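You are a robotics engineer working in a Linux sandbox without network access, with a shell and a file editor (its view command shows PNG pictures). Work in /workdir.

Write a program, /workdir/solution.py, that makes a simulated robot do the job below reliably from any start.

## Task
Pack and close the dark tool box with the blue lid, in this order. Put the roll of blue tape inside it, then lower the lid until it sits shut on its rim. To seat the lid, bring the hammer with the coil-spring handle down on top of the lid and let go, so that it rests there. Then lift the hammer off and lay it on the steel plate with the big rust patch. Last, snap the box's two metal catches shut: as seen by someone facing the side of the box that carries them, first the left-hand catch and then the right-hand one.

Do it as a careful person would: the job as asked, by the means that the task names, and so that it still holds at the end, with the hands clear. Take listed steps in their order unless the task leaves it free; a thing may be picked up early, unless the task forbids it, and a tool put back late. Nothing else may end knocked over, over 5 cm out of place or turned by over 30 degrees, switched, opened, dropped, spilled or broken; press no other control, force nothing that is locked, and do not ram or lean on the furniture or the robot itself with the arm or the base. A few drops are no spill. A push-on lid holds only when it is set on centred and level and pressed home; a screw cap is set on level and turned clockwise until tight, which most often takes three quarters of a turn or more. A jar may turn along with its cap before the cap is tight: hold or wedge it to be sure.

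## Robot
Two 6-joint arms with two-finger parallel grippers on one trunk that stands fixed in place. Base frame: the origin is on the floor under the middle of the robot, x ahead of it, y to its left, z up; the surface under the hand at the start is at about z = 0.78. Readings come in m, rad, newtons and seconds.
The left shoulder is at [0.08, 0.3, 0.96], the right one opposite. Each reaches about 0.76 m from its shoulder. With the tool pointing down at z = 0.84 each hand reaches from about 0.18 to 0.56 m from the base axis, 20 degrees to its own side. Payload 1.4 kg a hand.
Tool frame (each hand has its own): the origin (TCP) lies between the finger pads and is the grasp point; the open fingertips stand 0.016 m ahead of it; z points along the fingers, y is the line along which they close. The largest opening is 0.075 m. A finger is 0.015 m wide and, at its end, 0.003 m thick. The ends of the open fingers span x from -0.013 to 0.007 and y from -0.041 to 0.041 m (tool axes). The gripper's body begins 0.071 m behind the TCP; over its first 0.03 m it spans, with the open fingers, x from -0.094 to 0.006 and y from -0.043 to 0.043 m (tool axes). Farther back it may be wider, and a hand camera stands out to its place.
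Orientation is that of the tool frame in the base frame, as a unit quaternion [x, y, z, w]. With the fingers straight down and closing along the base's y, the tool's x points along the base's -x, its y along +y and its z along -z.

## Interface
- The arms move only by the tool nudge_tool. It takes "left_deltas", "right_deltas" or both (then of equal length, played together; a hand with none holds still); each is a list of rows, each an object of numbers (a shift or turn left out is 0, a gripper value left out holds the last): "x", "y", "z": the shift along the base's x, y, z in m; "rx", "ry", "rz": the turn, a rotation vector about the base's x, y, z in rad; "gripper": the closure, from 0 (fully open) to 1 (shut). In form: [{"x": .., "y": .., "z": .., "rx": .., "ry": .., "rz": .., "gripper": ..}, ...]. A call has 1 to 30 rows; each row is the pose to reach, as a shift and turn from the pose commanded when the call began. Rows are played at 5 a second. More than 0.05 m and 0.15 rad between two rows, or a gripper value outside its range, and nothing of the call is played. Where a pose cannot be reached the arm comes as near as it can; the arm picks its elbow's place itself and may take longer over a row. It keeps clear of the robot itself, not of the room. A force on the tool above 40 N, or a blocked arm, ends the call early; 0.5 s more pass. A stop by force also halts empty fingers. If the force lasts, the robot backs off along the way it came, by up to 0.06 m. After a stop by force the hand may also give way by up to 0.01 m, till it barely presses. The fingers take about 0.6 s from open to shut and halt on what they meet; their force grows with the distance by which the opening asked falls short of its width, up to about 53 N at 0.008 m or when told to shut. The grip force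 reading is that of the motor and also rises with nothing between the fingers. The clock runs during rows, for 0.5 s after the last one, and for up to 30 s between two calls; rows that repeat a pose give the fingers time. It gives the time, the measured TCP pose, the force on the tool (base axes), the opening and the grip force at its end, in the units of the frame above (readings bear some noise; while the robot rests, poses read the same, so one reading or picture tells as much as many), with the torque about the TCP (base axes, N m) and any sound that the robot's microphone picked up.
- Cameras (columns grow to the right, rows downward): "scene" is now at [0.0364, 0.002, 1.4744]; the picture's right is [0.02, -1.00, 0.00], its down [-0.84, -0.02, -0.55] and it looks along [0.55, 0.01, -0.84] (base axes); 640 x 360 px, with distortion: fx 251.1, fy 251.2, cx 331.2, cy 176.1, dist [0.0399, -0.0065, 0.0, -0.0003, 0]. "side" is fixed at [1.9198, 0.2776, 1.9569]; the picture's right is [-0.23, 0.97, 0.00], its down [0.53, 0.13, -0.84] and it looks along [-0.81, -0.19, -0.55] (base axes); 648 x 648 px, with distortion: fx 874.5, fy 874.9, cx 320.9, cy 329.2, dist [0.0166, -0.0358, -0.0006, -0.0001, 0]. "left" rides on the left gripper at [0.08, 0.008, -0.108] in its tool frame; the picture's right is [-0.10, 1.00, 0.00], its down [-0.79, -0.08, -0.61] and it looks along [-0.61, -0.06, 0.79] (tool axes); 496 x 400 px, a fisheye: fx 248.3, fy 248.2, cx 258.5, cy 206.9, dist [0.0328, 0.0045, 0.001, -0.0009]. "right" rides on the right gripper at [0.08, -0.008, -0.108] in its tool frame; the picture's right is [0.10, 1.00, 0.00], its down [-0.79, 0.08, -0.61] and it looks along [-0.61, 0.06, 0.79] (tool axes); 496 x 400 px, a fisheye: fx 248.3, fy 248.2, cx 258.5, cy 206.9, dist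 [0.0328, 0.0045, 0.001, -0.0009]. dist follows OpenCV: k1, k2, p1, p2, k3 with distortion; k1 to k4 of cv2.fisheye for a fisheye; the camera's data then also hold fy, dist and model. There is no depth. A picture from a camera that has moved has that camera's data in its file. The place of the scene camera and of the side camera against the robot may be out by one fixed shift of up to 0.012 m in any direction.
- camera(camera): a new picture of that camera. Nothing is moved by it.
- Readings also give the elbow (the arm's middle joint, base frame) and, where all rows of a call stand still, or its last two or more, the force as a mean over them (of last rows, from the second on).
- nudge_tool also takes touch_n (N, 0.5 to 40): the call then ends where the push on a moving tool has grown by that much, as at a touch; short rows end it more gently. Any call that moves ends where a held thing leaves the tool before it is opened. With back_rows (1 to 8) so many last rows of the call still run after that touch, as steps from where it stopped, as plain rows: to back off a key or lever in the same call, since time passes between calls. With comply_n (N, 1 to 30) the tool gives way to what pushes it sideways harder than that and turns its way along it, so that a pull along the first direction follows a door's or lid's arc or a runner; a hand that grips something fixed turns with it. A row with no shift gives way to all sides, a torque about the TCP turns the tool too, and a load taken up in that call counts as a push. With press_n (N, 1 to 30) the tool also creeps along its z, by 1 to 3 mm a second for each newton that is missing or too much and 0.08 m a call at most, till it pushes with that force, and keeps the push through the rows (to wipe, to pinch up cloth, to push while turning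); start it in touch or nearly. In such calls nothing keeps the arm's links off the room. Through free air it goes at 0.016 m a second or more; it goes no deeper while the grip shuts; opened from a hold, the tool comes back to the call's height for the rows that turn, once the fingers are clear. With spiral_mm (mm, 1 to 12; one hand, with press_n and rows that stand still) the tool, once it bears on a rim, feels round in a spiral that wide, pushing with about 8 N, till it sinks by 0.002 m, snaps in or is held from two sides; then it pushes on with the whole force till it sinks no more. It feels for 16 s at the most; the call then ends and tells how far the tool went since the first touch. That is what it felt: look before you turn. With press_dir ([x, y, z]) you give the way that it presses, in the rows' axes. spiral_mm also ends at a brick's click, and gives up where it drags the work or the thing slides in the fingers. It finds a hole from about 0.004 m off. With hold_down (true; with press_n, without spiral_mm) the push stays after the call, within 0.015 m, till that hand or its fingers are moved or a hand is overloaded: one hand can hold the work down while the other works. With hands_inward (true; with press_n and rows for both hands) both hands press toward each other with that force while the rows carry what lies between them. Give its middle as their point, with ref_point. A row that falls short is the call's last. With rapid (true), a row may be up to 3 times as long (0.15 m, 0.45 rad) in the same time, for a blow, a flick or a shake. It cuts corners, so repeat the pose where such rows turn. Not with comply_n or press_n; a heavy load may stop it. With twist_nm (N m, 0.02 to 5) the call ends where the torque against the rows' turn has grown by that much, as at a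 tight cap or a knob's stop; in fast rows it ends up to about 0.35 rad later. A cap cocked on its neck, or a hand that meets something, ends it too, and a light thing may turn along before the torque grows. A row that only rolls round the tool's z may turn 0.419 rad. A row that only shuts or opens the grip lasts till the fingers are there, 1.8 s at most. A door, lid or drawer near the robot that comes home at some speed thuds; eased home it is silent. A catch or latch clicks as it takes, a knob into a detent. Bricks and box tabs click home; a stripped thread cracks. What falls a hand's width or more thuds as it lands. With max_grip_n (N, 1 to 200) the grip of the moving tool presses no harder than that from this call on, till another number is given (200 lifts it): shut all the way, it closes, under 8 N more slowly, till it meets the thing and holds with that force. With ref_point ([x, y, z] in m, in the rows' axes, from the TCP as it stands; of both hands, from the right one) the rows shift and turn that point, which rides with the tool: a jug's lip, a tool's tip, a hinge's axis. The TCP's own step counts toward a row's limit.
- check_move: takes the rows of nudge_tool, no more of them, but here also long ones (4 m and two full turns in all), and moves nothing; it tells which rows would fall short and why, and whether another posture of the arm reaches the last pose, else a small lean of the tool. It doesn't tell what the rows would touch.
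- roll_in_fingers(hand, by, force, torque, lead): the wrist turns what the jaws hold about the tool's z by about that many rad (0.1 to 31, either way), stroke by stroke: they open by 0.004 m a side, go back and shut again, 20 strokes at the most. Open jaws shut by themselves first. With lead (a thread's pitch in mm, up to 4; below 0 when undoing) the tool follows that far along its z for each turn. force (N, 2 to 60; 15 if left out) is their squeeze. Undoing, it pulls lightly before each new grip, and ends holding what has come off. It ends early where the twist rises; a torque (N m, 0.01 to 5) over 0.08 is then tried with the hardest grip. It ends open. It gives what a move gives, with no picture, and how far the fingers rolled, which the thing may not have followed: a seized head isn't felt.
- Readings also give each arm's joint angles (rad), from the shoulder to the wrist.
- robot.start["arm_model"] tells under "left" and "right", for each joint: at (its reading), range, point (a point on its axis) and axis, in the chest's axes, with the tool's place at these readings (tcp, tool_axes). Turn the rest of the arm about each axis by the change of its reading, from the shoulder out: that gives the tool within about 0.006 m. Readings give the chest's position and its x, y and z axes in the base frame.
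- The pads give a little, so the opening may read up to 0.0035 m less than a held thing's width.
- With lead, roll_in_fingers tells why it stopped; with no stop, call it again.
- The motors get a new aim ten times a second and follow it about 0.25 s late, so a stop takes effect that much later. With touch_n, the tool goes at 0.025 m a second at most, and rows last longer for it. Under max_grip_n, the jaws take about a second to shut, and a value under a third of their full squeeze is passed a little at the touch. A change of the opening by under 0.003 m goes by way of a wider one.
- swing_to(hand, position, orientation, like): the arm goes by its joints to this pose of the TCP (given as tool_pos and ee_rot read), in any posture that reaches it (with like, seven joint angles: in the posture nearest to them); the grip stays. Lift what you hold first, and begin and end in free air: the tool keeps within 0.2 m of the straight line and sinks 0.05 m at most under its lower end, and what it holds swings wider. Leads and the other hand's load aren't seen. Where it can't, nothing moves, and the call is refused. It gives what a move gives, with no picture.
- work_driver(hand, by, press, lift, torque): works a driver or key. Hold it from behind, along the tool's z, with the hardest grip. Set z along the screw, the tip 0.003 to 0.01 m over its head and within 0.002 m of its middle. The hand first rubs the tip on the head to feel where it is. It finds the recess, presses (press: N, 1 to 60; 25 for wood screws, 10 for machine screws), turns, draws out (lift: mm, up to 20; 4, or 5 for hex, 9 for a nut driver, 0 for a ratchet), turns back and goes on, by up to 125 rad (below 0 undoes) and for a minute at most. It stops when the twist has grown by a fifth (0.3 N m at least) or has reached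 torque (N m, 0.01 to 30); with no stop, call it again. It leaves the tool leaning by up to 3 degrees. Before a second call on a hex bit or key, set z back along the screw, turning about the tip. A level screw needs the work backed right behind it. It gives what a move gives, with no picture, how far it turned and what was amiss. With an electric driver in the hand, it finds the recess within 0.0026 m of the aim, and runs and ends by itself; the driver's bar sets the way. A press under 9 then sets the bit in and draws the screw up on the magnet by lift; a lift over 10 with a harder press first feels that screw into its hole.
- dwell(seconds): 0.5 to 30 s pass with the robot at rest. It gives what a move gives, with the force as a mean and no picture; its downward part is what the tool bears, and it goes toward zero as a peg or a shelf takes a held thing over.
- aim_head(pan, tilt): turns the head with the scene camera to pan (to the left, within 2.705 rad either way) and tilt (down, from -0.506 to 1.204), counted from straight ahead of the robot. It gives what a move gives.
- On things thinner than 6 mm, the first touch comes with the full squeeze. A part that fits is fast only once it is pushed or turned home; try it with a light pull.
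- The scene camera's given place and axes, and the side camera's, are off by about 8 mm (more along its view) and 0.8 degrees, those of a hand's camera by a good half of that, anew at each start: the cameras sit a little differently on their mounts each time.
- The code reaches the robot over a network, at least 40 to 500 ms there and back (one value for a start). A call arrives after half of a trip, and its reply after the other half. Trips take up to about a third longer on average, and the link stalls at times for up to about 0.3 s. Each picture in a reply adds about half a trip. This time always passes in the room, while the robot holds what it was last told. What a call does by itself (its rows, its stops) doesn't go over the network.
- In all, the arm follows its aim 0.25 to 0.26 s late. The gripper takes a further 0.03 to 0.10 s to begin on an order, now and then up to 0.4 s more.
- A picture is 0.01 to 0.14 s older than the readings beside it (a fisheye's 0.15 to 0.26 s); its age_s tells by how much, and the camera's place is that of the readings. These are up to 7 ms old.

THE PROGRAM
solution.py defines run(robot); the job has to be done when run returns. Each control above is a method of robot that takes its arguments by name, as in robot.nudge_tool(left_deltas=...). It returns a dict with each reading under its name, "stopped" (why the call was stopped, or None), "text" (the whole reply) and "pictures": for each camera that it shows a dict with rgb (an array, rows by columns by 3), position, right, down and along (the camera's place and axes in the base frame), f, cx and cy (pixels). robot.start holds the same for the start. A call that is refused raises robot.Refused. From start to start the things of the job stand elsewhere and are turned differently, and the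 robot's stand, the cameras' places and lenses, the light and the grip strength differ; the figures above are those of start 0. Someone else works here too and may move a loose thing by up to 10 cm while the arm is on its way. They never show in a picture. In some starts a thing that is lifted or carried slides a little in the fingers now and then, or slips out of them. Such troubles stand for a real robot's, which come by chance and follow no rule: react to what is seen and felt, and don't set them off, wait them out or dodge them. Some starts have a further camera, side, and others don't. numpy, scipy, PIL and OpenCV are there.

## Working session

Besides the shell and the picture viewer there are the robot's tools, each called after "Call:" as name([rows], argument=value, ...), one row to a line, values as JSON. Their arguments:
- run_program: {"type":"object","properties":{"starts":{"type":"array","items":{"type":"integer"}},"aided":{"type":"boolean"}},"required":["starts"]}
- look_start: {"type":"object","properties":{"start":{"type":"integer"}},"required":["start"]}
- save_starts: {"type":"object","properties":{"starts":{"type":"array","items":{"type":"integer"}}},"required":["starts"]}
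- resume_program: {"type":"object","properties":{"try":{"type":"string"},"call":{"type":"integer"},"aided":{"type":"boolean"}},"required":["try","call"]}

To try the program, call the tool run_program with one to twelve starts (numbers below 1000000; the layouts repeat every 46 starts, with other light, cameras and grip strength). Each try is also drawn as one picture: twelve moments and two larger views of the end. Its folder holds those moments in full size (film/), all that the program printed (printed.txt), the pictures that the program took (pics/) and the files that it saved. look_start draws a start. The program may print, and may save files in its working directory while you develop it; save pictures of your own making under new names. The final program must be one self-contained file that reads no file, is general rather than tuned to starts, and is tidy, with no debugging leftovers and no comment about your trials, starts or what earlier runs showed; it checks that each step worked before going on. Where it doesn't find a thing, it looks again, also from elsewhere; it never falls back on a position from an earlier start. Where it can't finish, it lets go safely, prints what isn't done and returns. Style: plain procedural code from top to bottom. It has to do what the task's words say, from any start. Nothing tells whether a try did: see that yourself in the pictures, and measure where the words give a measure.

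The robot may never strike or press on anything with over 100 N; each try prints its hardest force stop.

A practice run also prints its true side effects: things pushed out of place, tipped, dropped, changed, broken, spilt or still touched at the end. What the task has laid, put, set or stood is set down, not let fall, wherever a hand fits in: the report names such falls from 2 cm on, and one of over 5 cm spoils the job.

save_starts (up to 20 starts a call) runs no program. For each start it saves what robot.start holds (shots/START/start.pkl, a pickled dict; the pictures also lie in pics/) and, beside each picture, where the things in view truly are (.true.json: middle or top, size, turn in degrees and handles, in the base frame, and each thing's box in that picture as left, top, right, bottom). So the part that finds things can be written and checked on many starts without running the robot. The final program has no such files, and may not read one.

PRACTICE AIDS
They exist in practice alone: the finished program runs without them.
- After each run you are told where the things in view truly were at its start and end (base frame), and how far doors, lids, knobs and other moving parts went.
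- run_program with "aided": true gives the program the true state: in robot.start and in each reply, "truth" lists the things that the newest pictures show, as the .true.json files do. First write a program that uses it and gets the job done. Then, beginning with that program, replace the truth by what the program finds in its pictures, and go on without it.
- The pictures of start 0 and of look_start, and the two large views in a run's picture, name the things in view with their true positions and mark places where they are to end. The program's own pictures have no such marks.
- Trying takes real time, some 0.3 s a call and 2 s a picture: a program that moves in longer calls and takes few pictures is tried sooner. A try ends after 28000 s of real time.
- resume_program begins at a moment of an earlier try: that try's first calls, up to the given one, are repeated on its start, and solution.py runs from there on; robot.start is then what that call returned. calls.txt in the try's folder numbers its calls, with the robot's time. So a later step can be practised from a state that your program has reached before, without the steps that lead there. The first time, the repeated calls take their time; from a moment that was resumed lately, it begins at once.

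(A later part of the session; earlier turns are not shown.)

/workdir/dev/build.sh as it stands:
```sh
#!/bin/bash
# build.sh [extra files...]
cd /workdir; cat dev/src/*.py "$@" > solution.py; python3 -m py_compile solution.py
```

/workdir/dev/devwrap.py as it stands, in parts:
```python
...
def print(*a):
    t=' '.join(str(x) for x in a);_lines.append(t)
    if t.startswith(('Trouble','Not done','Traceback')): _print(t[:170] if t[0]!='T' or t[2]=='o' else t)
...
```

Call:
run_program(starts=[42518,34,32,21,213,351], aided=true)

```text
start 42518: the program ran to its end; ended at 561 s after 178 calls; force stops 0; side effects: none; picture: runs/029_start42518/film.png
truly, at the start (base frame, m): masking tape middle [0.313, 0.109, 0.792], turned 90.0 degrees; tool box middle [0.52, -0.061, 0.841], turned 180.0 degrees; tool box lid middle [0.52, -0.236, 0.998], turned to 105.0 degrees (shut 0.0, open 105.0); chipping hammer middle [0.47, 0.235, 0.794], turned -180.0 degrees; rusty base plate middle [0.428, -0.294, 0.784], turned 116.0 degrees; left tool box catch middle [0.632, 0.069, 0.879], turned to 90.0 degrees (shut 0.0, open 90.0); right tool box catch middle [0.408, 0.069, 0.879], turned to 90.0 degrees (shut 0.0, open 90.0); fine grinding disc middle [0.498, 0.42, 0.789], turned 120.0 degrees; small bolt middle [0.374, 0.5, 0.784], turned 90.0 degrees; small bolt middle [0.414, 0.5, 0.784], turned 90.0 degrees; tube offcut middle [0.51, -0.62, 0.792], turned 110.0 degrees; wire brush middle [0.65, 0.45, 0.8], turned 90.0 degrees; fibre sanding disc middle [0.518, 0.581, 0.782], turned 120.0 degrees; fibre sanding disc middle [0.509, 0.591, 0.784], turned 160.0 degrees; tube offcut middle [0.55, -0.685, 0.792], turned 150.0 degrees; socket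 switch middle [0.274, 0.645, 0.834], turned to 10.0 degrees (shut -10.0, open 10.0)
truly, at the end (base frame, m): masking tape middle [0.516, -0.075, 0.796], turned 22.0 degrees; tool box middle [0.521, -0.06, 0.841], turned -180.0 degrees; tool box lid middle [0.521, -0.059, 0.947], turned to -0.0 degrees (shut 0.0, open 105.0); chipping hammer middle [0.434, -0.293, 0.8], turned -180.0 degrees; rusty base plate middle [0.428, -0.294, 0.784], turned 116.0 degrees; left tool box catch middle [0.632, 0.054, 0.901], turned to 0.0 degrees (shut 0.0, open 90.0); right tool box catch middle [0.408, 0.053, 0.901], turned to 0.0 degrees (shut 0.0, open 90.0); socket switch middle [0.274, 0.645, 0.834], turned to 10.0 degrees (shut -10.0, open 10.0); grinder plug middle [0.275, 0.73, 0.842], turned 90.0 degrees; small bolt middle [0.374, 0.5, 0.784], turned 90.0 degrees; small bolt middle [0.414, 0.5, 0.784], turned 90.0 degrees; vice jaw middle [0.198, -0.86, 0.85], slid to -0.0 (shut 0.0, open 0.08); fine grinding disc middle [0.498, 0.42, 0.789], turned 120.0 degrees; fibre sanding disc middle [0.509, 0.591, 0.784], turned 160.0 degrees; fibre sanding disc middle [0.518, 0.581, 0.782], turned 120.0 degrees; tube offcut middle [0.51, -0.62, 0.792], turned 110.0 degrees
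truly, parts that move: tool box lid turns from 0 (shut) to 105 (open) degrees: 105 at the start, -0 to 105 on the way, -0 at the end; left tool box catch turns from 0 (shut) to 90 (open) degrees: 90 at the start, 0 to 90 on the way, 0 at the end; right tool box catch turns from 0 (shut) to 90 (open) degrees: 90 at the start, -0 to 90 on the way, 0 at the end; socket switch turns from -10 (shut) to 10 (open) degrees: 10 at the start, 10 to 10 on the way, 10 at the end; vice jaw slides from 0 (shut) to 80 (open) mm: -0 at the start, -0 to -0 on the way, -0 at the end; spindle lock button slides from 0 (shut) to 4 (open) mm: -0 at the start, -0 to -0 on the way, -0 at the end; grinder switch slides from 0 (shut) to 10 (open) mm: -0 at the start, -0 to -0 on the way, -0 at the end; vice screw bar turns from 0 (shut) to 200 (open) degrees: -0 at the start, -0 to -0 on the way, -0 at the end
Trouble, trying to lay the hammer on the plate: the hammer doesn't lie well on the plate

start 34: the program ran to its end; ended at 532 s after 181 calls; force stops 0; side effects: none; picture: runs/029_start34/film.png
truly, at the start (base frame, m): masking tape middle [0.332, 0.068, 0.792], turned -134.0 degrees; tool box middle [0.57, -0.14, 0.841], turned 180.0 degrees; tool box lid middle [0.57, -0.315, 0.998], turned to 105.0 degrees (shut 0.0, open 105.0); chipping hammer middle [0.54, 0.208, 0.794], turned 71.0 degrees; rusty base plate middle [0.476, -0.362, 0.784], turned 85.0 degrees; left tool box catch middle [0.682, -0.01, 0.879], turned to 90.0 degrees (shut 0.0, open 90.0); right tool box catch middle [0.458, -0.01, 0.879], turned to 90.0 degrees (shut 0.0, open 90.0); fine grinding disc middle [0.548, 0.47, 0.789], turned 120.0 degrees; tube offcut middle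 [0.56, -0.57, 0.792], turned 110.0 degrees; small bolt middle [0.424, 0.55, 0.784], turned 90.0 degrees; small bolt middle [0.464, 0.55, 0.784], turned 90.0 degrees; tube offcut middle [0.645, -0.55, 0.792], turned -170.0 degrees; tube offcut middle [0.6, -0.635, 0.792], turned 150.0 degrees; fibre sanding disc middle [0.568, 0.631, 0.782], turned 120.0 degrees; wire brush middle [0.7, 0.5, 0.8], turned 90.0 degrees; fibre sanding disc middle [0.559, 0.641, 0.784], turned 160.0 degrees
truly, at the end (base frame, m): masking tape middle [0.554, -0.155, 0.796], turned 145.0 degrees; tool box middle [0.57, -0.141, 0.841], turned 180.0 degrees; tool box lid middle [0.57, -0.139, 0.947], turned to -0.0 degrees (shut 0.0, open 105.0); chipping hammer middle [0.498, -0.386, 0.8], turned 180.0 degrees; rusty base plate middle [0.476, -0.362, 0.784], turned 85.0 degrees; left tool box catch middle [0.682, -0.027, 0.901], turned to 0.0 degrees (shut 0.0, open 90.0); right tool box catch middle [0.458, -0.027, 0.901], turned to 0.1 degrees (shut 0.0, open 90.0); socket switch middle [0.324, 0.695, 0.834], turned to 10.0 degrees (shut -10.0, open 10.0); small bolt middle [0.424, 0.55, 0.784], turned 90.0 degrees; small bolt middle [0.464, 0.55, 0.784], turned 90.0 degrees; vice jaw middle [0.248, -0.81, 0.85], slid to -0.0 (shut 0.0, open 0.08); vice screw bar middle [0.173, -0.81, 0.826], turned to -0.0 degrees (shut 0.0, open 200.0); fine grinding disc middle [0.548, 0.47, 0.789], turned 120.0 degrees; tube offcut middle [0.56, -0.57, 0.792], turned 110.0 degrees; fibre sanding disc middle [0.559, 0.641, 0.784], turned 160.0 degrees; fibre sanding disc middle [0.568, 0.631, 0.782], turned 120.0 degrees
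truly, parts that move: tool box lid turns from 0 (shut) to 105 (open) degrees: 105 at the start, -0 to 105 on the way, -0 at the end; left tool box catch turns from 0 (shut) to 90 (open) degrees: 90 at the start, -0 to 90 on the way, 0 at the end; right tool box catch turns from 0 (shut) to 90 (open) degrees: 90 at the start, 0.1 to 90 on the way, 0.1 at the end; socket switch turns from -10 (shut) to 10 (open) degrees: 10 at the start, 10 to 10 on the way, 10 at the end; vice jaw slides from 0 (shut) to 80 (open) mm: -0 at the start, -0 to -0 on the way, -0 at the end; vice screw bar turns from 0 (shut) to 200 (open) degrees: -0 at the start, -0 to -0 on the way, -0 at the end; spindle lock button slides from 0 (shut) to 4 (open) mm: -0 at the start, -0 to -0 on the way, -0 at the end

start 32: the program ran to its end; ended at 550 s after 178 calls; force stops 0; side effects: none; picture: runs/029_start32/film.png
truly, at the start (base frame, m): masking tape middle [0.249, 0.039, 0.792], turned -7.0 degrees; tool box middle [0.528, -0.07, 0.841], turned 180.0 degrees; tool box lid middle [0.528, -0.245, 0.998], turned to 105.0 degrees (shut 0.0, open 105.0); chipping hammer middle [0.487, 0.225, 0.794], turned -85.0 degrees; rusty base plate middle [0.528, -0.285, 0.784], turned -69.0 degrees; left tool box catch middle [0.64, 0.06, 0.879], turned to 90.0 degrees (shut 0.0, open 90.0); right tool box catch middle [0.416, 0.06, 0.879], turned to 90.0 degrees (shut 0.0, open 90.0); fine grinding disc middle [0.448, 0.47, 0.789], turned 120.0 degrees; tube offcut middle [0.46, -0.57, 0.792], turned 110.0 degrees; tube offcut middle [0.545, -0.55, 0.792], turned -170.0 degrees; small bolt middle [0.364, 0.55, 0.784], turned 90.0 degrees; tube offcut middle [0.5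, -0.635, 0.792], turned 150.0 degrees; small bolt middle [0.324, 0.55, 0.784], turned 90.0 degrees; wire brush middle [0.6, 0.5, 0.8], turned 90.0 degrees; fibre sanding disc middle [0.468, 0.631, 0.782], turned 120.0 degrees; flat file middle [0.68, 0.508, 0.789], turned 90.0 degrees
truly, at the end (base frame, m): masking tape middle [0.506, -0.052, 0.796], turned 162.0 degrees; tool box middle [0.527, -0.072, 0.841], turned -179.0 degrees; tool box lid middle [0.527, -0.07, 0.947], turned to -0.0 degrees (shut 0.0, open 105.0); chipping hammer middle [0.548, -0.289, 0.8], turned -179.0 degrees; rusty base plate middle [0.528, -0.285, 0.784], turned -69.0 degrees; left tool box catch middle [0.638, 0.044, 0.901], turned to 0.0 degrees (shut 0.0, open 90.0); right tool box catch middle [0.414, 0.041, 0.901], turned to 0.1 degrees (shut 0.0, open 90.0); socket switch middle [0.224, 0.695, 0.834], turned to 10.0 degrees (shut -10.0, open 10.0); small bolt middle [0.324, 0.55, 0.784], turned 90.0 degrees; small bolt middle [0.364, 0.55, 0.784], turned 90.0 degrees; grinder plug middle [0.225, 0.78, 0.842], turned 90.0 degrees; fine grinding disc middle [0.448, 0.47, 0.789], turned 120.0 degrees; tube offcut middle [0.46, -0.57, 0.792], turned 110.0 degrees; vice jaw middle [0.148, -0.81, 0.85], slid to -0.0 (shut 0.0, open 0.08); fibre sanding disc middle [0.459, 0.641, 0.784], turned 160.0 degrees; fibre sanding disc middle [0.468, 0.631, 0.782], turned 120.0 degrees
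truly, parts that move: tool box lid turns from 0 (shut) to 105 (open) degrees: 105 at the start, -0 to 105 on the way, -0 at the end; left tool box catch turns from 0 (shut) to 90 (open) degrees: 90 at the start, -0 to 90 on the way, 0 at the end; right tool box catch turns from 0 (shut) to 90 (open) degrees: 90 at the start, 0.1 to 90 on the way, 0.1 at the end; socket switch turns from -10 (shut) to 10 (open) degrees: 10 at the start, 10 to 10 on the way, 10 at the end; vice jaw slides from 0 (shut) to 80 (open) mm: -0 at the start, -0 to -0 on the way, -0 at the end; vice screw bar turns from 0 (shut) to 200 (open) degrees: -0 at the start, -0 to -0 on the way, -0 at the end; spindle lock button slides from 0 (shut) to 4 (open) mm: -0 at the start, -0 to -0 on the way, -0 at the end; grinder switch slides from 0 (shut) to 10 (open) mm: -0 at the start, -0 to -0 on the way, -0 at the end

start 21: the program ran to its end; ended at 533 s after 170 calls; force stops 0; side effects: none; picture: runs/029_start21/film.png
truly, at the start (base frame, m): masking tape middle [0.363, 0.029, 0.792], turned 90.0 degrees; tool box middle [0.505, -0.204, 0.841], turned -172.0 degrees; tool box lid middle [0.528, -0.377, 0.998], turned to 105.0 degrees (shut 0.0, open 105.0); chipping hammer middle [0.606, 0.101, 0.794], turned -164.0 degrees; rusty base plate middle [0.439, -0.448, 0.784], turned 99.0 degrees; left tool box catch middle [0.599, -0.061, 0.879], turned to 90.0 degrees (shut 0.0, open 90.0); right tool box catch middle [0.377, -0.09, 0.879], turned to 90.0 degrees (shut 0.0, open 90.0); fine grinding disc middle [0.548, 0.47, 0.789], turned 120.0 degrees; small bolt middle [0.424, 0.55, 0.784], turned 90.0 degrees; small bolt middle [0.464, 0.55, 0.784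], turned 90.0 degrees; fibre sanding disc middle [0.568, 0.631, 0.782], turned 120.0 degrees; wire brush middle [0.7, 0.5, 0.8], turned 90.0 degrees; fibre sanding disc middle [0.559, 0.641, 0.784], turned 160.0 degrees; tube offcut middle [0.56, -0.57, 0.792], turned 110.0 degrees; tube offcut middle [0.645, -0.55, 0.792], turned -170.0 degrees; fibre sanding disc middle [0.588, 0.684, 0.781], turned 90.0 degrees
truly, at the end (base frame, m): masking tape middle [0.424, -0.227, 0.796], turned 23.0 degrees; tool box middle [0.502, -0.207, 0.841], turned -172.0 degrees; tool box lid middle [0.502, -0.205, 0.947], turned to -0.0 degrees (shut 0.0, open 105.0); chipping hammer middle [0.456, -0.46, 0.8], turned 161.0 degrees; rusty base plate middle [0.439, -0.448, 0.784], turned 99.0 degrees; left tool box catch middle [0.597, -0.078, 0.901], turned to 0.0 degrees (shut 0.0, open 90.0); right tool box catch middle [0.375, -0.109, 0.901], turned to 0.1 degrees (shut 0.0, open 90.0); small bolt middle [0.424, 0.55, 0.784], turned 90.0 degrees; small bolt middle [0.464, 0.55, 0.784], turned 90.0 degrees; vice jaw middle [0.248, -0.81, 0.85], slid to -0.0 (shut 0.0, open 0.08); vice screw bar middle [0.173, -0.81, 0.826], turned to -0.0 degrees (shut 0.0, open 200.0); fine grinding disc middle [0.548, 0.47, 0.789], turned 120.0 degrees; tube offcut middle [0.56, -0.57, 0.792], turned 110.0 degrees; fibre sanding disc middle [0.559, 0.641, 0.784], turned 160.0 degrees; fibre sanding disc middle [0.568, 0.631, 0.782], turned 120.0 degrees
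truly, parts that move: tool box lid turns from 0 (shut) to 105 (open) degrees: 105 at the start, -0 to 105 on the way, -0 at the end; left tool box catch turns from 0 (shut) to 90 (open) degrees: 90 at the start, -0 to 90 on the way, 0 at the end; right tool box catch turns from 0 (shut) to 90 (open) degrees: 90 at the start, 0.1 to 90 on the way, 0.1 at the end; vice jaw slides from 0 (shut) to 80 (open) mm: -0 at the start, -0 to -0 on the way, -0 at the end; vice screw bar turns from 0 (shut) to 200 (open) degrees: -0 at the start, -0 to -0 on the way, -0 at the end; spindle lock button slides from 0 (shut) to 4 (open) mm: -0 at the start, -0 to -0 on the way, -0 at the end; grinder switch slides from 0 (shut) to 10 (open) mm: -0 at the start, -0 to -0 on the way, -0 at the end; socket switch turns from -10 (shut) to 10 (open) degrees: 10 at the start, 10 to 10 on the way, 10 at the end
Trouble, trying to put the tape in the box: the tape isn't where it was

start 213: the program ran to its end; ended at 596 s after 216 calls; force stops 0; side effects: none; picture: runs/029_start213/film.png
truly, at the start (base frame, m): masking tape middle [0.308, 0.072, 0.792], turned -47.0 degrees; tool box middle [0.654, 0.052, 0.841], turned 160.0 degrees; tool box lid middle [0.593, -0.112, 0.998], turned to 105.0 degrees (shut 0.0, open 105.0); chipping hammer middle [0.455, 0.354, 0.794], turned -20.0 degrees; rusty base plate middle [0.453, -0.232, 0.784], turned -103.0 degrees; left tool box catch middle [0.804, 0.134, 0.879], turned to 90.0 degrees (shut 0.0, open 90.0); right tool box catch middle [0.594, 0.212, 0.879], turned to 90.0 degrees (shut 0.0, open 90.0); tube offcut middle [0.51, -0.47, 0.792], turned 110.0 degrees; tube offcut middle [0.595, -0.45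, 0.792], turned -170.0 degrees; tube offcut middle [0.55, -0.535, 0.792], turned 150.0 degrees; fine grinding disc middle [0.498, 0.57, 0.789], turned 120.0 degrees; small bolt middle [0.374, 0.65, 0.784], turned 90.0 degrees; small bolt middle [0.414, 0.65, 0.784], turned 90.0 degrees; offcut tin middle [0.55, -0.67, 0.835], turned 90.0 degrees; coarse grinding disc middle [0.807, 0.333, 0.797], turned -171.0 degrees; wire brush middle [0.65, 0.6, 0.8], turned 90.0 degrees
truly, at the end (base frame, m): masking tape middle [0.655, 0.045, 0.796], turned 12.0 degrees; tool box middle [0.662, 0.048, 0.841], turned 176.0 degrees; tool box lid middle [0.662, 0.05, 0.947], turned to -0.0 degrees (shut 0.0, open 105.0); chipping hammer middle [0.458, -0.225, 0.8], turned -125.0 degrees; rusty base plate middle [0.453, -0.232, 0.784], turned -103.0 degrees; left tool box catch middle [0.782, 0.154, 0.901], turned to 0.0 degrees (shut 0.0, open 90.0); right tool box catch middle [0.559, 0.17, 0.901], turned to 0.0 degrees (shut 0.0, open 90.0); vice jaw middle [0.198, -0.71, 0.85], slid to -0.0 (shut 0.0, open 0.08); vice screw bar middle [0.123, -0.71, 0.826], turned to -0.0 degrees (shut 0.0, open 200.0); small bolt middle [0.374, 0.65, 0.784], turned 90.0 degrees; small bolt middle [0.414, 0.65, 0.784], turned 90.0 degrees; tube offcut middle [0.51, -0.47, 0.792], turned 110.0 degrees; fine grinding disc middle [0.498, 0.57, 0.789], turned 120.0 degrees; tube offcut middle [0.55, -0.535, 0.792], turned 150.0 degrees; offcut tin middle [0.55, -0.67, 0.835], turned 90.0 degrees; tube offcut middle [0.595, -0.45, 0.792], turned -170.0 degrees
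truly, parts that move: tool box lid turns from 0 (shut) to 105 (open) degrees: 105 at the start, -0 to 105 on the way, -0 at the end; left tool box catch turns from 0 (shut) to 90 (open) degrees: 90 at the start, -0 to 90 on the way, 0 at the end; right tool box catch turns from 0 (shut) to 90 (open) degrees: 90 at the start, -0 to 90 on the way, 0 at the end; socket switch turns from -10 (shut) to 10 (open) degrees: 10 at the start, 10 to 10 on the way, 10 at the end; vice jaw slides from 0 (shut) to 80 (open) mm: -0 at the start, -0 to -0 on the way, -0 at the end; vice screw bar turns from 0 (shut) to 200 (open) degrees: -0 at the start, -0 to -0 on the way, -0 at the end; spindle lock button slides from 0 (shut) to 4 (open) mm: -0 at the start, -0 to -0 on the way, -0 at the end; grinder switch slides from 0 (shut) to 10 (open) mm: -0 at the start, -0 to -0 on the way, -0 at the end

start 351: the program ran to its end; ended at 658 s after 217 calls; force stops 0; side effects: none; picture: runs/029_start351/film.png
truly, at the start (base frame, m): masking tape middle [0.308, 0.072, 0.792], turned -47.0 degrees; tool box middle [0.654, 0.052, 0.841], turned 160.0 degrees; tool box lid middle [0.593, -0.112, 0.998], turned to 105.0 degrees (shut 0.0, open 105.0); chipping hammer middle [0.455, 0.354, 0.794], turned -20.0 degrees; rusty base plate middle [0.453, -0.232, 0.784], turned -103.0 degrees; left tool box catch middle [0.804, 0.134, 0.879], turned to 90.0 degrees (shut 0.0, open 90.0); right tool box catch middle [0.594, 0.212, 0.879], turned to 90.0 degrees (shut 0.0, open 90.0); tube offcut middle [0.51, -0.47, 0.792], turned 110.0 degrees; tube offcut middle [0.595, -0.45, 0.792], turned -170.0 degrees; tube offcut middle [0.55, -0.535, 0.792],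 turned 150.0 degrees; fine grinding disc middle [0.498, 0.57, 0.789], turned 120.0 degrees; small bolt middle [0.374, 0.65, 0.784], turned 90.0 degrees; small bolt middle [0.414, 0.65, 0.784], turned 90.0 degrees; offcut tin middle [0.55, -0.67, 0.835], turned 90.0 degrees; coarse grinding disc middle [0.807, 0.333, 0.797], turned -171.0 degrees; wire brush middle [0.65, 0.6, 0.8], turned 90.0 degrees
truly, at the end (base frame, m): masking tape middle [0.661, 0.046, 0.796], turned -19.0 degrees; tool box middle [0.665, 0.045, 0.841], turned 177.0 degrees; tool box lid middle [0.665, 0.047, 0.947], turned to -0.0 degrees (shut 0.0, open 105.0); chipping hammer middle [0.464, -0.23, 0.8], turned -128.0 degrees; rusty base plate middle [0.453, -0.232, 0.784], turned -103.0 degrees; left tool box catch middle [0.783, 0.153, 0.901], turned to 0.0 degrees (shut 0.0, open 90.0); right tool box catch middle [0.559, 0.165, 0.901], turned to 0.0 degrees (shut 0.0, open 90.0); vice jaw middle [0.198, -0.71, 0.85], slid to -0.0 (shut 0.0, open 0.08); vice screw bar middle [0.123, -0.71, 0.826], turned to -0.0 degrees (shut 0.0, open 200.0); small bolt middle [0.374, 0.65, 0.784], turned 90.0 degrees; socket switch middle [0.274, 0.795, 0.834], turned to 10.0 degrees (shut -10.0, open 10.0); small bolt middle [0.414, 0.65, 0.784], turned 90.0 degrees; tube offcut middle [0.51, -0.47, 0.792], turned 110.0 degrees; fine grinding disc middle [0.498, 0.57, 0.789], turned 120.0 degrees; tube offcut middle [0.55, -0.535, 0.792], turned 150.0 degrees; offcut tin middle [0.55, -0.67, 0.835], turned 90.0 degrees
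truly, parts that move: tool box lid turns from 0 (shut) to 105 (open) degrees: 105 at the start, -0 to 105 on the way, -0 at the end; left tool box catch turns from 0 (shut) to 90 (open) degrees: 90 at the start, -0 to 90 on the way, 0 at the end; right tool box catch turns from 0 (shut) to 90 (open) degrees: 90 at the start, -0 to 90 on the way, 0 at the end; socket switch turns from -10 (shut) to 10 (open) degrees: 10 at the start, 10 to 10 on the way, 10 at the end; vice jaw slides from 0 (shut) to 80 (open) mm: -0 at the start, -0 to -0 on the way, -0 at the end; vice screw bar turns from 0 (shut) to 200 (open) degrees: -0 at the start, -0 to -0 on the way, -0 at the end; spindle lock button slides from 0 (shut) to 4 (open) mm: -0 at the start, -0 to -0 on the way, -0 at the end; grinder switch slides from 0 (shut) to 10 (open) mm: -0 at the start, -0 to -0 on the way, -0 at the end
```

```bash
cd /workdir; python3 dev/t_lay.py runs/029_*; sed -n '/Done: rest/,/Done: lay/p' runs/029_start42518/dev.txt; echo; sed -n '/Done: rest/,/Done: lay/p' runs/029_start34/dev.txt; head -12 runs/029_start42518/dev.txt
```

```text
029_start21        cost 0.26 rel yaw   62 (plan   53) along: plan  -18 true  -20 believed    2 | across plan    3 true    6 | coil margin   27 z 0.800 0.99] err  [ 1 -7  8  7] 
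029_start213       cost 0.74 rel yaw  158 (plan  166) along: plan  -17 true   -9 believed  -15 | across plan   -3 true    0 | coil margin   49 z 0.800 FAILED
029_start32        cost 0.44 rel yaw   70 (plan   70) along: plan  -18 true  -20 believed   -9 | across plan   -0 true    4 | coil margin   24 z 0.800 1.0] err  [ 2 -1  6 -3] 
029_start34        cost 0.13 rel yaw   95 (plan   14) along: plan   -3 true  -22 believed  -17 | across plan   17 true   24 | coil margin   16 z 0.800 FAILED
029_start351       cost 0.78 rel yaw  155 (plan  164) along: plan  -18 true   -8 believed   -3 | across plan   -3 true    7 | coil margin   41 z 0.800 FAILED
029_start42518     cost 0.34 rel yaw   64 (plan   65) along: plan  -18 true   -6 believed    0 | across plan    0 true   -1 | coil margin   36 z 0.800 0.99] err  [-2  2  0 -1] 
Done: rest the hammer on the lid
   #81 t209 find_box [0.82] err [4 5 0 1] lid 0.00
   #82 t209 find hammer [0.57, 0.91, 0.92] err [-7  7  0 -1] 
   #83 t209 find plate [0.93] err [ 2  4  0 -4] 
   plan_laying 5s 0.45 right hold [0.041 0.    0.017] [-0.478 -0.036 -0.878] place [-0.008 -0.016  0.008  1.108]
   #84 t284 path 3.7s
   #86 t291 sight right hammer [0.98] err [-6 -2  0  0] 
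   #88 t294 sight right hammer 0.008 [0.97] err [-6 -5 -1  0] 
   #91 t300 touch 3 calls 2 moved [  1.  -1. -20.] z 0.9725 above -0
   #94 t304 shut right 0.0084
   #96 t307 path 4.9s
   #98 t316 sight right plate 0.01 [1.0] err [ 8  3 -4 -2] 
   #105 t328 touch 7 calls 5 moved [ 21.   1. -29.] z 0.7981 above -2
   #110 t335 find_box [0.84] err [4 3 0 1] lid 0.00
   #111 t335 find hammer [0.89, 0.59, 0.87] err [-4 11  8  1] 
   #112 t335 find plate [0.86, 0.84] err [ 1  3  0 -4] 
Trouble, trying to lay the hammer on the plate: the hammer doesn't lie well on the plate
   #113 t335 find_box [0.84] err [4 3 0 1] lid 0.00
   #114 t335 find hammer [0.89, 0.59, 0.88] err [-3 12  8  1] 
   #115 t335 find plate [0.86, 0.84] err [-1  4  0 -4] 
   plan_laying 5s 0.34 right hold [0.037 0.    0.017] [-0.071 -0.005 -0.997] place [-0.008 -0.016  0.008  1.126]
   #118 t419 sight right hammer [0.76] err [ 6  7 -2  0] 
   #120 t422 sight right hammer 0.008 [0.63] err [8 3 6 0] 
   #123 t429 touch 3 calls 2 moved [  2.  -1. -22.] z 0.8034 above 1
   #126 t432 shut right 0.0088
   #130 t437 sight right plate 0.01 [0.99] err [-2  2  0 -1] 
   #134 t444 touch 7 calls 2 moved [  5.   0. -20.] z 0.8085 above 4
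   #139 t452 find_box [0.82] err [4 3 0 1] lid 0.00
   #140 t452 find hammer [0.97, 0.48, 0.97] err [-7 11  8  0] 
   #141 t452 find plate [0.91, 0.88] err [-1  5  0 -4] 
Done: lay the hammer on the plate

Done: rest the hammer on the lid
   #110 t298 find_box [0.86] err [-4 -5  0 -1] lid 0.00
   #111 t298 find hammer [0.59, 0.89, 0.9] err [-11  -1   0  -4] 
   #114 t367 find plate [0.78, 0.79] err [  1 -22   0  80] 
   plan_laying 5s 0.13 right hold [0.038 0.    0.017] [-0.338 -0.039 -0.94 ] place [-0.017 -0.004  0.008  0.25 ]
   #117 t382 sight right hammer [0.86] err [ 2  5  2 -2] 
   #119 t385 sight right hammer 0.008 [0.83] err [ 2  6  2 -2] 
   #122 t391 touch 3 calls 2 moved [  0.   0. -17.] z 0.9816 above 6
   #125 t395 shut right 0.0087
   #127 t398 path 4.3s
   #129 t405 sight right plate 0.01 [0.54] FAILED 
   #134 t414 touch 7 calls 3 moved [  2.  -1. -25.] z 0.8078 above 3
   #140 t422 find_box [0.88] err [-3 -5  0 -1] lid 0.00
   #141 t422 find hammer [0.95, 0.61, 0.94] err [-17   4   8  -4] 
   #142 t422 find plate [0.8, 0.84] err [-11  -6   0  -3] 
Done: lay the hammer on the plate
   #1 t0 camera left [0.99] [-2.  5. -5.]
   #2 t0 camera right [0.98] [-7.  1.  7.]
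   #3 t0 find_box [0.92] err [13 -9  0  0] lid 1.83
   #6 t10 find_box [0.93] err [11 -6  0  0] lid 1.83
   #8 t16 sight left box [0.87] err [ 7 -2 -6 -1] lid 1.83
Done: find the tool box
   #10 t21 find_box [0.93] err [8 0 0 0] lid 1.83
   #11 t21 find tape [1.0, 0.22] err [5 7 0 0] 
   plan_tape 6s 0.35 right hold [-0.044  0.016  0.017] [ 0.116  0.32  -0.94 ] place [-0.028 -0.019  0.004 -1.222]
   #12 t30 path 3.3s
   #14 t40 sight right tape [0.99] err [ 3 -7 -1  0] 
   #16 t43 sight right tape 0.008 [1.0] err [ 5 -8 -3  0] 
```

```bash
cd /workdir; cat > /tmp/q.py <<'EOF'
import sys; sys.path.insert(0,'/workdir/dev')
from viz2 import *
np.set_printoptions(precision=3)
log=pickle.load(open('runs/029_start42518/log.pkl','rb'))
for i in range(95,111):
    n,k,r=log[i]
    if 'right_tool_pos' not in r: print(i,n);continue
    rot=Rotation.from_quat(r['right_ee_rot']).as_matrix()
    h=[t for t in r.get('truth',[]) if t['name']=='chipping hammer']
    print(i,n,k.get('press_n',''),np.array(r['right_tool_pos']),rot[:,2],np.array(r['right_contact_force']),np.array(r['right_wrist_torque']),r['right_width'],np.array(r['right_joint angles']),h[0]['centre'] if h else '')
EOF
python3 /tmp/q.py; grep -h "touch 7" runs/02[1-9]_*/dev.txt | awk '{print $6}' | sort | uniq -c;  grep "touch 7 calls [4-9]" runs/01[4-9]_*/dev.txt runs/02[1-9]_*/dev.txt
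```

```text
95 nudge_tool  [ 0.448 -0.021  0.996] [ 0.461  0.082 -0.884] [-0.8 -1.7 -6.7] [-0.01 -0.02  0.05] 0.0084 [0.654 0.567 0.    1.051 1.084 1.787 0.529] [0.492, -0.014, 0.995]
96 nudge_tool  [ 0.453 -0.017  1.036] [ 0.521  0.124 -0.845] [ -5.5  -5.8 -10.2] [0.12 0.01 0.06] 0.0084 [0.654 0.545 0.    0.951 1.122 1.792 0.532] [0.498, -0.011, 1.038]
97 nudge_tool  [ 0.398 -0.287  0.901] [ 0.593  0.032 -0.805] [ 3.2  0.4 -1. ] [-0.01  0.21 -0.01] 0.0084 [ 0.014 -0.073  0.     2.304  0.278  1.546  0.106] [0.442, -0.294, 0.908]
98 camera
99 nudge_tool  [ 0.408 -0.289  0.859] [ 0.54   0.026 -0.841] [-3.1  0.7 -2.3] [-0.02  0.15 -0.03] 0.0083 [0.014 0.093 0.    2.302 0.175 1.55  0.079] [0.452, -0.294, 0.857]
100 nudge_tool  [ 0.413 -0.29   0.827] [ 0.488  0.021 -0.872] [-3.9  0.7 -0.6] [ 0.06  0.18 -0.02] 0.0083 [0.012 0.225 0.    2.269 0.138 1.555 0.065] [0.458, -0.295, 0.823]
101 nudge_tool 7 [ 0.419 -0.29   0.806] [ 0.501  0.021 -0.865] [ 0.9 -0.2 -1.9] [0.   0.18 0.  ] 0.0083 [0.012 0.295 0.    2.293 0.028 1.557 0.065] [0.464, -0.295, 0.803]
102 nudge_tool 7 [ 0.422 -0.29   0.803] [ 0.515  0.02  -0.857] [-3.   0.8  5.2] [ 0.1   0.1  -0.01] 0.0083 [ 0.012  0.307  0.     2.3   -0.007  1.557  0.065] [0.467, -0.295, 0.801]
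103 nudge_tool 7 [ 0.429 -0.29   0.801] [ 0.538  0.022 -0.843] [-1.4  0.9  4.6] [ 0.07  0.22 -0.01] 0.0083 [ 0.012  0.323  0.     2.3   -0.049  1.555  0.063] [0.474, -0.294, 0.799]
104 nudge_tool 7 [ 0.433 -0.289  0.799] [ 0.552  0.023 -0.833] [-0.6  0.1  4.5] [0.03 0.31 0.06] 0.0083 [ 0.012  0.337  0.     2.304 -0.084  1.555  0.059] [0.479, -0.294, 0.796]
105 nudge_tool 7 [ 0.434 -0.289  0.798] [ 0.555  0.023 -0.831] [-2.   0.   7.5] [-0.01  0.25  0.06] 0.0083 [ 0.014  0.34   0.     2.304 -0.089  1.553  0.059] [0.479, -0.294, 0.796]
106 nudge_tool  [ 0.436 -0.288  0.799] [ 0.559  0.032 -0.828] [-3.   0.1  6.1] [-0.02  0.11  0.02] 0.0271 [ 0.012  0.342  0.     2.302 -0.098  1.545  0.061] [0.48, -0.292, 0.794]
107 nudge_tool  [ 0.407 -0.292  0.831] [ 0.495  0.008 -0.869] [-0.6  0.  -3.4] [ 0.   -0.06  0.03] 0.0272 [0.012 0.19  0.    2.295 0.14  1.569 0.065] [0.48, -0.292, 0.794]
108 nudge_tool  [ 0.413 -0.291  0.887] [ 0.59   0.013 -0.807] [ 1.5  0.1 -1.6] [ 0.02 -0.06  0.  ] 0.0272 [0.016 0.012 0.    2.279 0.22  1.567 0.07 ] [0.48, -0.292, 0.794]
109 nudge_tool  [ 0.217 -0.516  1.019] [ 0.249 -0.352 -0.902] [ 1.7 -1.7 -0.8] [0.   0.01 0.04] 0.0272 [-0.942 -0.251  0.     1.906  1.042  1.576  0.007] [0.48, -0.292, 0.794]
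110 camera
     64 2
     39 3
      1 5
runs/014_start121/dev.txt:   #136 t341 touch 7 calls 4 moved [  5.  -1. -35.] z 0.8141 above -3
runs/015_start167/dev.txt:   #148 t339 touch 7 calls 4 moved [  4.   1. -39.] z 0.7980 above -8
runs/029_start42518/dev.txt:   #105 t328 touch 7 calls 5 moved [ 21.   1. -29.] z 0.7981 above -2
```

```bash
cd /workdir; dev/build.sh; cp solution.py /tmp/final_d.py; diff /tmp/final_c.py solution.py; awk 'length>120' solution.py; python3 -m pyflakes solution.py 2>&1 | head
```

```text
1078c1078
<     """The hammer's way onto the plate, with its point of balance near the middle, and by choice lengthwise."""
---
>     """The hammer's way onto the plate, by choice lengthwise. Its middle and its point of balance flank the centre."""
1080c1080
<         off = length(to_base(place, 0.7 * BALANCE_AT * X)[:, :2])
---
>         off = length(to_base(place, BALANCE_AT / 2 * X)[:, :2])
1083c1083
<     return cheapest(plan_carry(w, "right", w["plate"], [-0.012, -0.012], [0.012, 0.012], PLATE_HEIGHT, place_cost))
---
>     return cheapest(plan_carry(w, "right", w["plate"], [-0.02, -0.02], [0.02, 0.02], PLATE_HEIGHT, place_cost))
1445,1447c1445,1447
<     """Whether the hammer's point of balance is well within the plate, and its middle too."""
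<     own = to_own(w["plate"], to_base(w["hammer"], np.array([BALANCE_AT * X, 0 * X])))
<     return np.all(np.abs(own[:, :2]) < PLATE_HALF - np.array([[0.025], [0.008]]))
---
>     """Whether the hammer's point of balance is well within the plate, and the first turns of its coil are on it too."""
>     own = to_own(w["plate"], to_base(w["hammer"], stack([BALANCE_AT, COIL_TO - 0.015], 0, 0)))
>     return np.all(np.abs(own[:, :2]) < PLATE_HALF - np.array([[0.02], [0.0]]) + 0.002 * w["mishaps"])
python3.13: No module named pyflakes
```

Call:
run_program(starts=[281494,597098,129827,333208,963048,407063,601550,98344,793761,959100,868855,772744])

```text
start 281494: the program ran to its end; ended at 474 s after 154 calls; force stops 0; side effects: none; picture: runs/030_start281494/film.png
truly, at the start (base frame, m): masking tape middle [0.338, 0.1, 0.792], turned 90.0 degrees; tool box middle [0.546, -0.07, 0.841], turned 180.0 degrees; tool box lid middle [0.546, -0.245, 0.998], turned to 105.0 degrees (shut 0.0, open 105.0); chipping hammer middle [0.462, 0.261, 0.794], turned -10.0 degrees; rusty base plate middle [0.475, -0.308, 0.784], turned 175.0 degrees; left tool box catch middle [0.658, 0.06, 0.879], turned to 90.0 degrees (shut 0.0, open 90.0); right tool box catch middle [0.434, 0.06, 0.879], turned to 90.0 degrees (shut 0.0, open 90.0); fine grinding disc middle [0.598, 0.47, 0.789], turned 120.0 degrees; small bolt middle [0.474, 0.55, 0.784], turned 90.0 degrees; small bolt middle [0.514, 0.55, 0.784], turned 90.0 degrees; tube offcut middle [0.695, -0.55, 0.792], turned -170.0 degrees; socket switch middle [0.374, 0.695, 0.834], turned to 10.0 degrees (shut -10.0, open 10.0); vice jaw middle [0.298, -0.81, 0.85], slid to -0.0 (shut 0.0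, open 0.08); fibre sanding disc middle [0.618, 0.631, 0.782], turned 120.0 degrees; fibre sanding disc middle [0.609, 0.641, 0.784], turned 160.0 degrees; wire brush middle [0.75, 0.5, 0.8], turned 90.0 degrees
truly, at the end (base frame, m): masking tape middle [0.527, -0.088, 0.796], turned 39.0 degrees; tool box middle [0.547, -0.069, 0.841], turned -180.0 degrees; tool box lid middle [0.547, -0.067, 0.947], turned to -0.0 degrees (shut 0.0, open 105.0); chipping hammer middle [0.495, -0.313, 0.8], turned 176.0 degrees; rusty base plate middle [0.475, -0.308, 0.784], turned 175.0 degrees; left tool box catch middle [0.658, 0.045, 0.901], turned to 0.0 degrees (shut 0.0, open 90.0); right tool box catch middle [0.434, 0.045, 0.901], turned to 0.1 degrees (shut 0.0, open 90.0); socket switch middle [0.374, 0.695, 0.834], turned to 10.0 degrees (shut -10.0, open 10.0); small bolt middle [0.474, 0.55, 0.784], turned 90.0 degrees; vice jaw middle [0.298, -0.81, 0.85], slid to -0.0 (shut 0.0, open 0.08); grinder plug middle [0.375, 0.78, 0.842], turned 90.0 degrees; vice screw bar middle [0.223, -0.81, 0.826], turned to -0.0 degrees (shut 0.0, open 200.0); small bolt middle [0.514, 0.55, 0.784], turned 90.0 degrees; fine grinding disc middle [0.598, 0.47, 0.789], turned 120.0 degrees
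truly, parts that move: tool box lid turns from 0 (shut) to 105 (open) degrees: 105 at the start, -0 to 105 on the way, -0 at the end; left tool box catch turns from 0 (shut) to 90 (open) degrees: 90 at the start, -0 to 90 on the way, 0 at the end; right tool box catch turns from 0 (shut) to 90 (open) degrees: 90 at the start, 0.1 to 90 on the way, 0.1 at the end; socket switch turns from -10 (shut) to 10 (open) degrees: 10 at the start, 10 to 10 on the way, 10 at the end; vice jaw slides from 0 (shut) to 80 (open) mm: -0 at the start, -0 to -0 on the way, -0 at the end; vice screw bar turns from 0 (shut) to 200 (open) degrees: -0 at the start, -0 to -0 on the way, -0 at the end
Done: find the tool box
Done: put the tape in the box
Done: shut the lid
Done: rest the hammer on the lid
Done: lay the hammer on the plate
Done: get at the catches
Done: snap the left catch
Done: snap the right catch
Done: draw the hands clear

start 597098: the program ran to its end; ended at 543 s after 181 calls; force stops 0; side effects: none; picture: runs/030_start597098/film.png
truly, at the start (base frame, m): masking tape middle [0.313, -0.019, 0.792], turned 90.0 degrees; tool box middle [0.52, -0.188, 0.841], turned 180.0 degrees; tool box lid middle [0.52, -0.363, 0.998], turned to 105.0 degrees (shut 0.0, open 105.0); chipping hammer middle [0.601, 0.097, 0.794], turned 72.0 degrees; rusty base plate middle [0.521, -0.467, 0.784], turned -43.0 degrees; left tool box catch middle [0.632, -0.058, 0.879], turned to 90.0 degrees (shut 0.0, open 90.0); right tool box catch middle [0.408, -0.058, 0.879], turned to 90.0 degrees (shut 0.0, open 90.0); fine grinding disc middle [0.498, 0.42, 0.789], turned 120.0 degrees; small bolt middle [0.414, 0.5, 0.784], turned 90.0 degrees; small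 bolt middle [0.374, 0.5, 0.784], turned 90.0 degrees; wire brush middle [0.65, 0.45, 0.8], turned 90.0 degrees; fibre sanding disc middle [0.518, 0.581, 0.782], turned 120.0 degrees; fibre sanding disc middle [0.509, 0.591, 0.784], turned 160.0 degrees; fibre sanding disc middle [0.538, 0.634, 0.781], turned 90.0 degrees; flat file middle [0.73, 0.458, 0.789], turned 90.0 degrees; tube offcut middle [0.51, -0.62, 0.792], turned 110.0 degrees
truly, at the end (base frame, m): masking tape middle [0.427, -0.202, 0.796], turned 11.0 degrees; tool box middle [0.513, -0.193, 0.841], turned 178.0 degrees; tool box lid middle [0.513, -0.191, 0.947], turned to -0.0 degrees (shut 0.0, open 105.0); chipping hammer middle [0.537, -0.478, 0.8], turned 151.0 degrees; rusty base plate middle [0.521, -0.467, 0.784], turned -43.0 degrees; left tool box catch middle [0.629, -0.083, 0.901], turned to 0.0 degrees (shut 0.0, open 90.0); right tool box catch middle [0.405, -0.076, 0.901], turned to 0.0 degrees (shut 0.0, open 90.0); small bolt middle [0.374, 0.5, 0.784], turned 90.0 degrees; small bolt middle [0.414, 0.5, 0.784], turned 90.0 degrees; fine grinding disc middle [0.498, 0.42, 0.789], turned 120.0 degrees; fibre sanding disc middle [0.509, 0.591, 0.784], turned 160.0 degrees; fibre sanding disc middle [0.518, 0.581, 0.782], turned 120.0 degrees; tube offcut middle [0.51, -0.62, 0.792], turned 110.0 degrees; vice jaw middle [0.198, -0.86, 0.85], slid to -0.0 (shut 0.0, open 0.08); vice screw bar middle [0.123, -0.86, 0.826], turned to -0.0 degrees (shut 0.0, open 200.0); fibre sanding disc middle [0.538, 0.634, 0.781], turned 90.0 degrees
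truly, parts that move: tool box lid turns from 0 (shut) to 105 (open) degrees: 105 at the start, -0 to 105 on the way, -0 at the end; left tool box catch turns from 0 (shut) to 90 (open) degrees: 90 at the start, -0 to 90 on the way, 0 at the end; right tool box catch turns from 0 (shut) to 90 (open) degrees: 90 at the start, -0 to 90 on the way, 0 at the end; vice jaw slides from 0 (shut) to 80 (open) mm: -0 at the start, -0 to -0 on the way, -0 at the end; vice screw bar turns from 0 (shut) to 200 (open) degrees: -0 at the start, -0 to -0 on the way, -0 at the end; spindle lock button slides from 0 (shut) to 4 (open) mm: -0 at the start, -0 to -0 on the way, -0 at the end; socket switch turns from -10 (shut) to 10 (open) degrees: 10 at the start, 10 to 10 on the way, 10 at the end
Done: find the tool box
Done: put the tape in the box
Done: shut the lid
Done: rest the hammer on the lid
Done: lay the hammer on the plate
Done: get at the catches
Done: snap the left catch
Done: snap the right catch
Done: draw the hands clear

start 129827: the program ran to its end; ended at 443 s after 150 calls; force stops 0; side effects: none; picture: runs/030_start129827/film.png
truly, at the start (base frame, m): masking tape middle [0.373, 0.142, 0.792], turned 168.0 degrees; tool box middle [0.581, -0.05, 0.841], turned -178.0 degrees; tool box lid middle [0.588, -0.224, 0.998], turned to 105.0 degrees (shut 0.0, open 105.0); chipping hammer middle [0.449, 0.32, 0.794], turned -167.0 degrees; rusty base plate middle [0.398, -0.406, 0.784], turned 102.0 degrees; left tool box catch middle [0.688, 0.084, 0.879], turned to 90.0 degrees (shut 0.0, open 90.0); right tool box catch middle [0.464, 0.075, 0.879], turned to 90.0 degrees (shut 0.0, open 90.0); tube offcut middle [0.51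, -0.52, 0.792], turned 110.0 degrees; tube offcut middle [0.595, -0.5, 0.792], turned -170.0 degrees; tube offcut middle [0.55, -0.585, 0.792], turned 150.0 degrees; fine grinding disc middle [0.498, 0.52, 0.789], turned 120.0 degrees; small bolt middle [0.374, 0.6, 0.784], turned 90.0 degrees; small bolt middle [0.414, 0.6, 0.784], turned 90.0 degrees; offcut tin middle [0.55, -0.72, 0.835], turned 90.0 degrees; wire brush middle [0.65, 0.55, 0.8], turned 90.0 degrees; vice jaw middle [0.198, -0.76, 0.85], slid to -0.0 (shut 0.0, open 0.08)
truly, at the end (base frame, m): masking tape middle [0.584, -0.068, 0.796], turned 133.0 degrees; tool box middle [0.582, -0.05, 0.841], turned -178.0 degrees; tool box lid middle [0.582, -0.048, 0.947], turned to -0.0 degrees (shut 0.0, open 105.0); chipping hammer middle [0.399, -0.413, 0.8], turned 104.0 degrees; rusty base plate middle [0.398, -0.406, 0.784], turned 102.0 degrees; left tool box catch middle [0.689, 0.069, 0.901], turned to 0.0 degrees (shut 0.0, open 90.0); right tool box catch middle [0.465, 0.059, 0.901], turned to 0.0 degrees (shut 0.0, open 90.0); vice jaw middle [0.198, -0.76, 0.85], slid to -0.0 (shut 0.0, open 0.08); small bolt middle [0.374, 0.6, 0.784], turned 90.0 degrees; vice screw bar middle [0.123, -0.76, 0.826], turned to -0.0 degrees (shut 0.0, open 200.0); small bolt middle [0.414, 0.6, 0.784], turned 90.0 degrees; tube offcut middle [0.51, -0.52, 0.792], turned 110.0 degrees; fine grinding disc middle [0.498, 0.52, 0.789], turned 120.0 degrees; tube offcut middle [0.55, -0.585, 0.792], turned 150.0 degrees; fibre sanding disc middle [0.509, 0.691, 0.784], turned 160.0 degrees; fibre sanding disc middle [0.518, 0.681, 0.782], turned 120.0 degrees
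truly, parts that move: tool box lid turns from 0 (shut) to 105 (open) degrees: 105 at the start, -0 to 105 on the way, -0 at the end; left tool box catch turns from 0 (shut) to 90 (open) degrees: 90 at the start, -0 to 90 on the way, 0 at the end; right tool box catch turns from 0 (shut) to 90 (open) degrees: 90 at the start, -0 to 90 on the way, 0 at the end; vice jaw slides from 0 (shut) to 80 (open) mm: -0 at the start, -0 to -0 on the way, -0 at the end; vice screw bar turns from 0 (shut) to 200 (open) degrees: -0 at the start, -0 to -0 on the way, -0 at the end; spindle lock button slides from 0 (shut) to 4 (open) mm: -0 at the start, -0 to -0 on the way, -0 at the end; socket switch turns from -10 (shut) to 10 (open) degrees: 10 at the start, 10 to 10 on the way, 10 at the end; grinder switch slides from 0 (shut) to 10 (open) mm: -0 at the start, -0 to -0 on the way, -0 at the end
Done: find the tool box
Done: put the tape in the box
Done: shut the lid
Done: rest the hammer on the lid
Done: lay the hammer on the plate
Done: get at the catches
Done: snap the left catch
Done: snap the right catch
Done: draw the hands clear

start 333208: the program ran to its end; ended at 512 s after 182 calls; force stops 0; side effects: none; picture: runs/030_start333208/film.png
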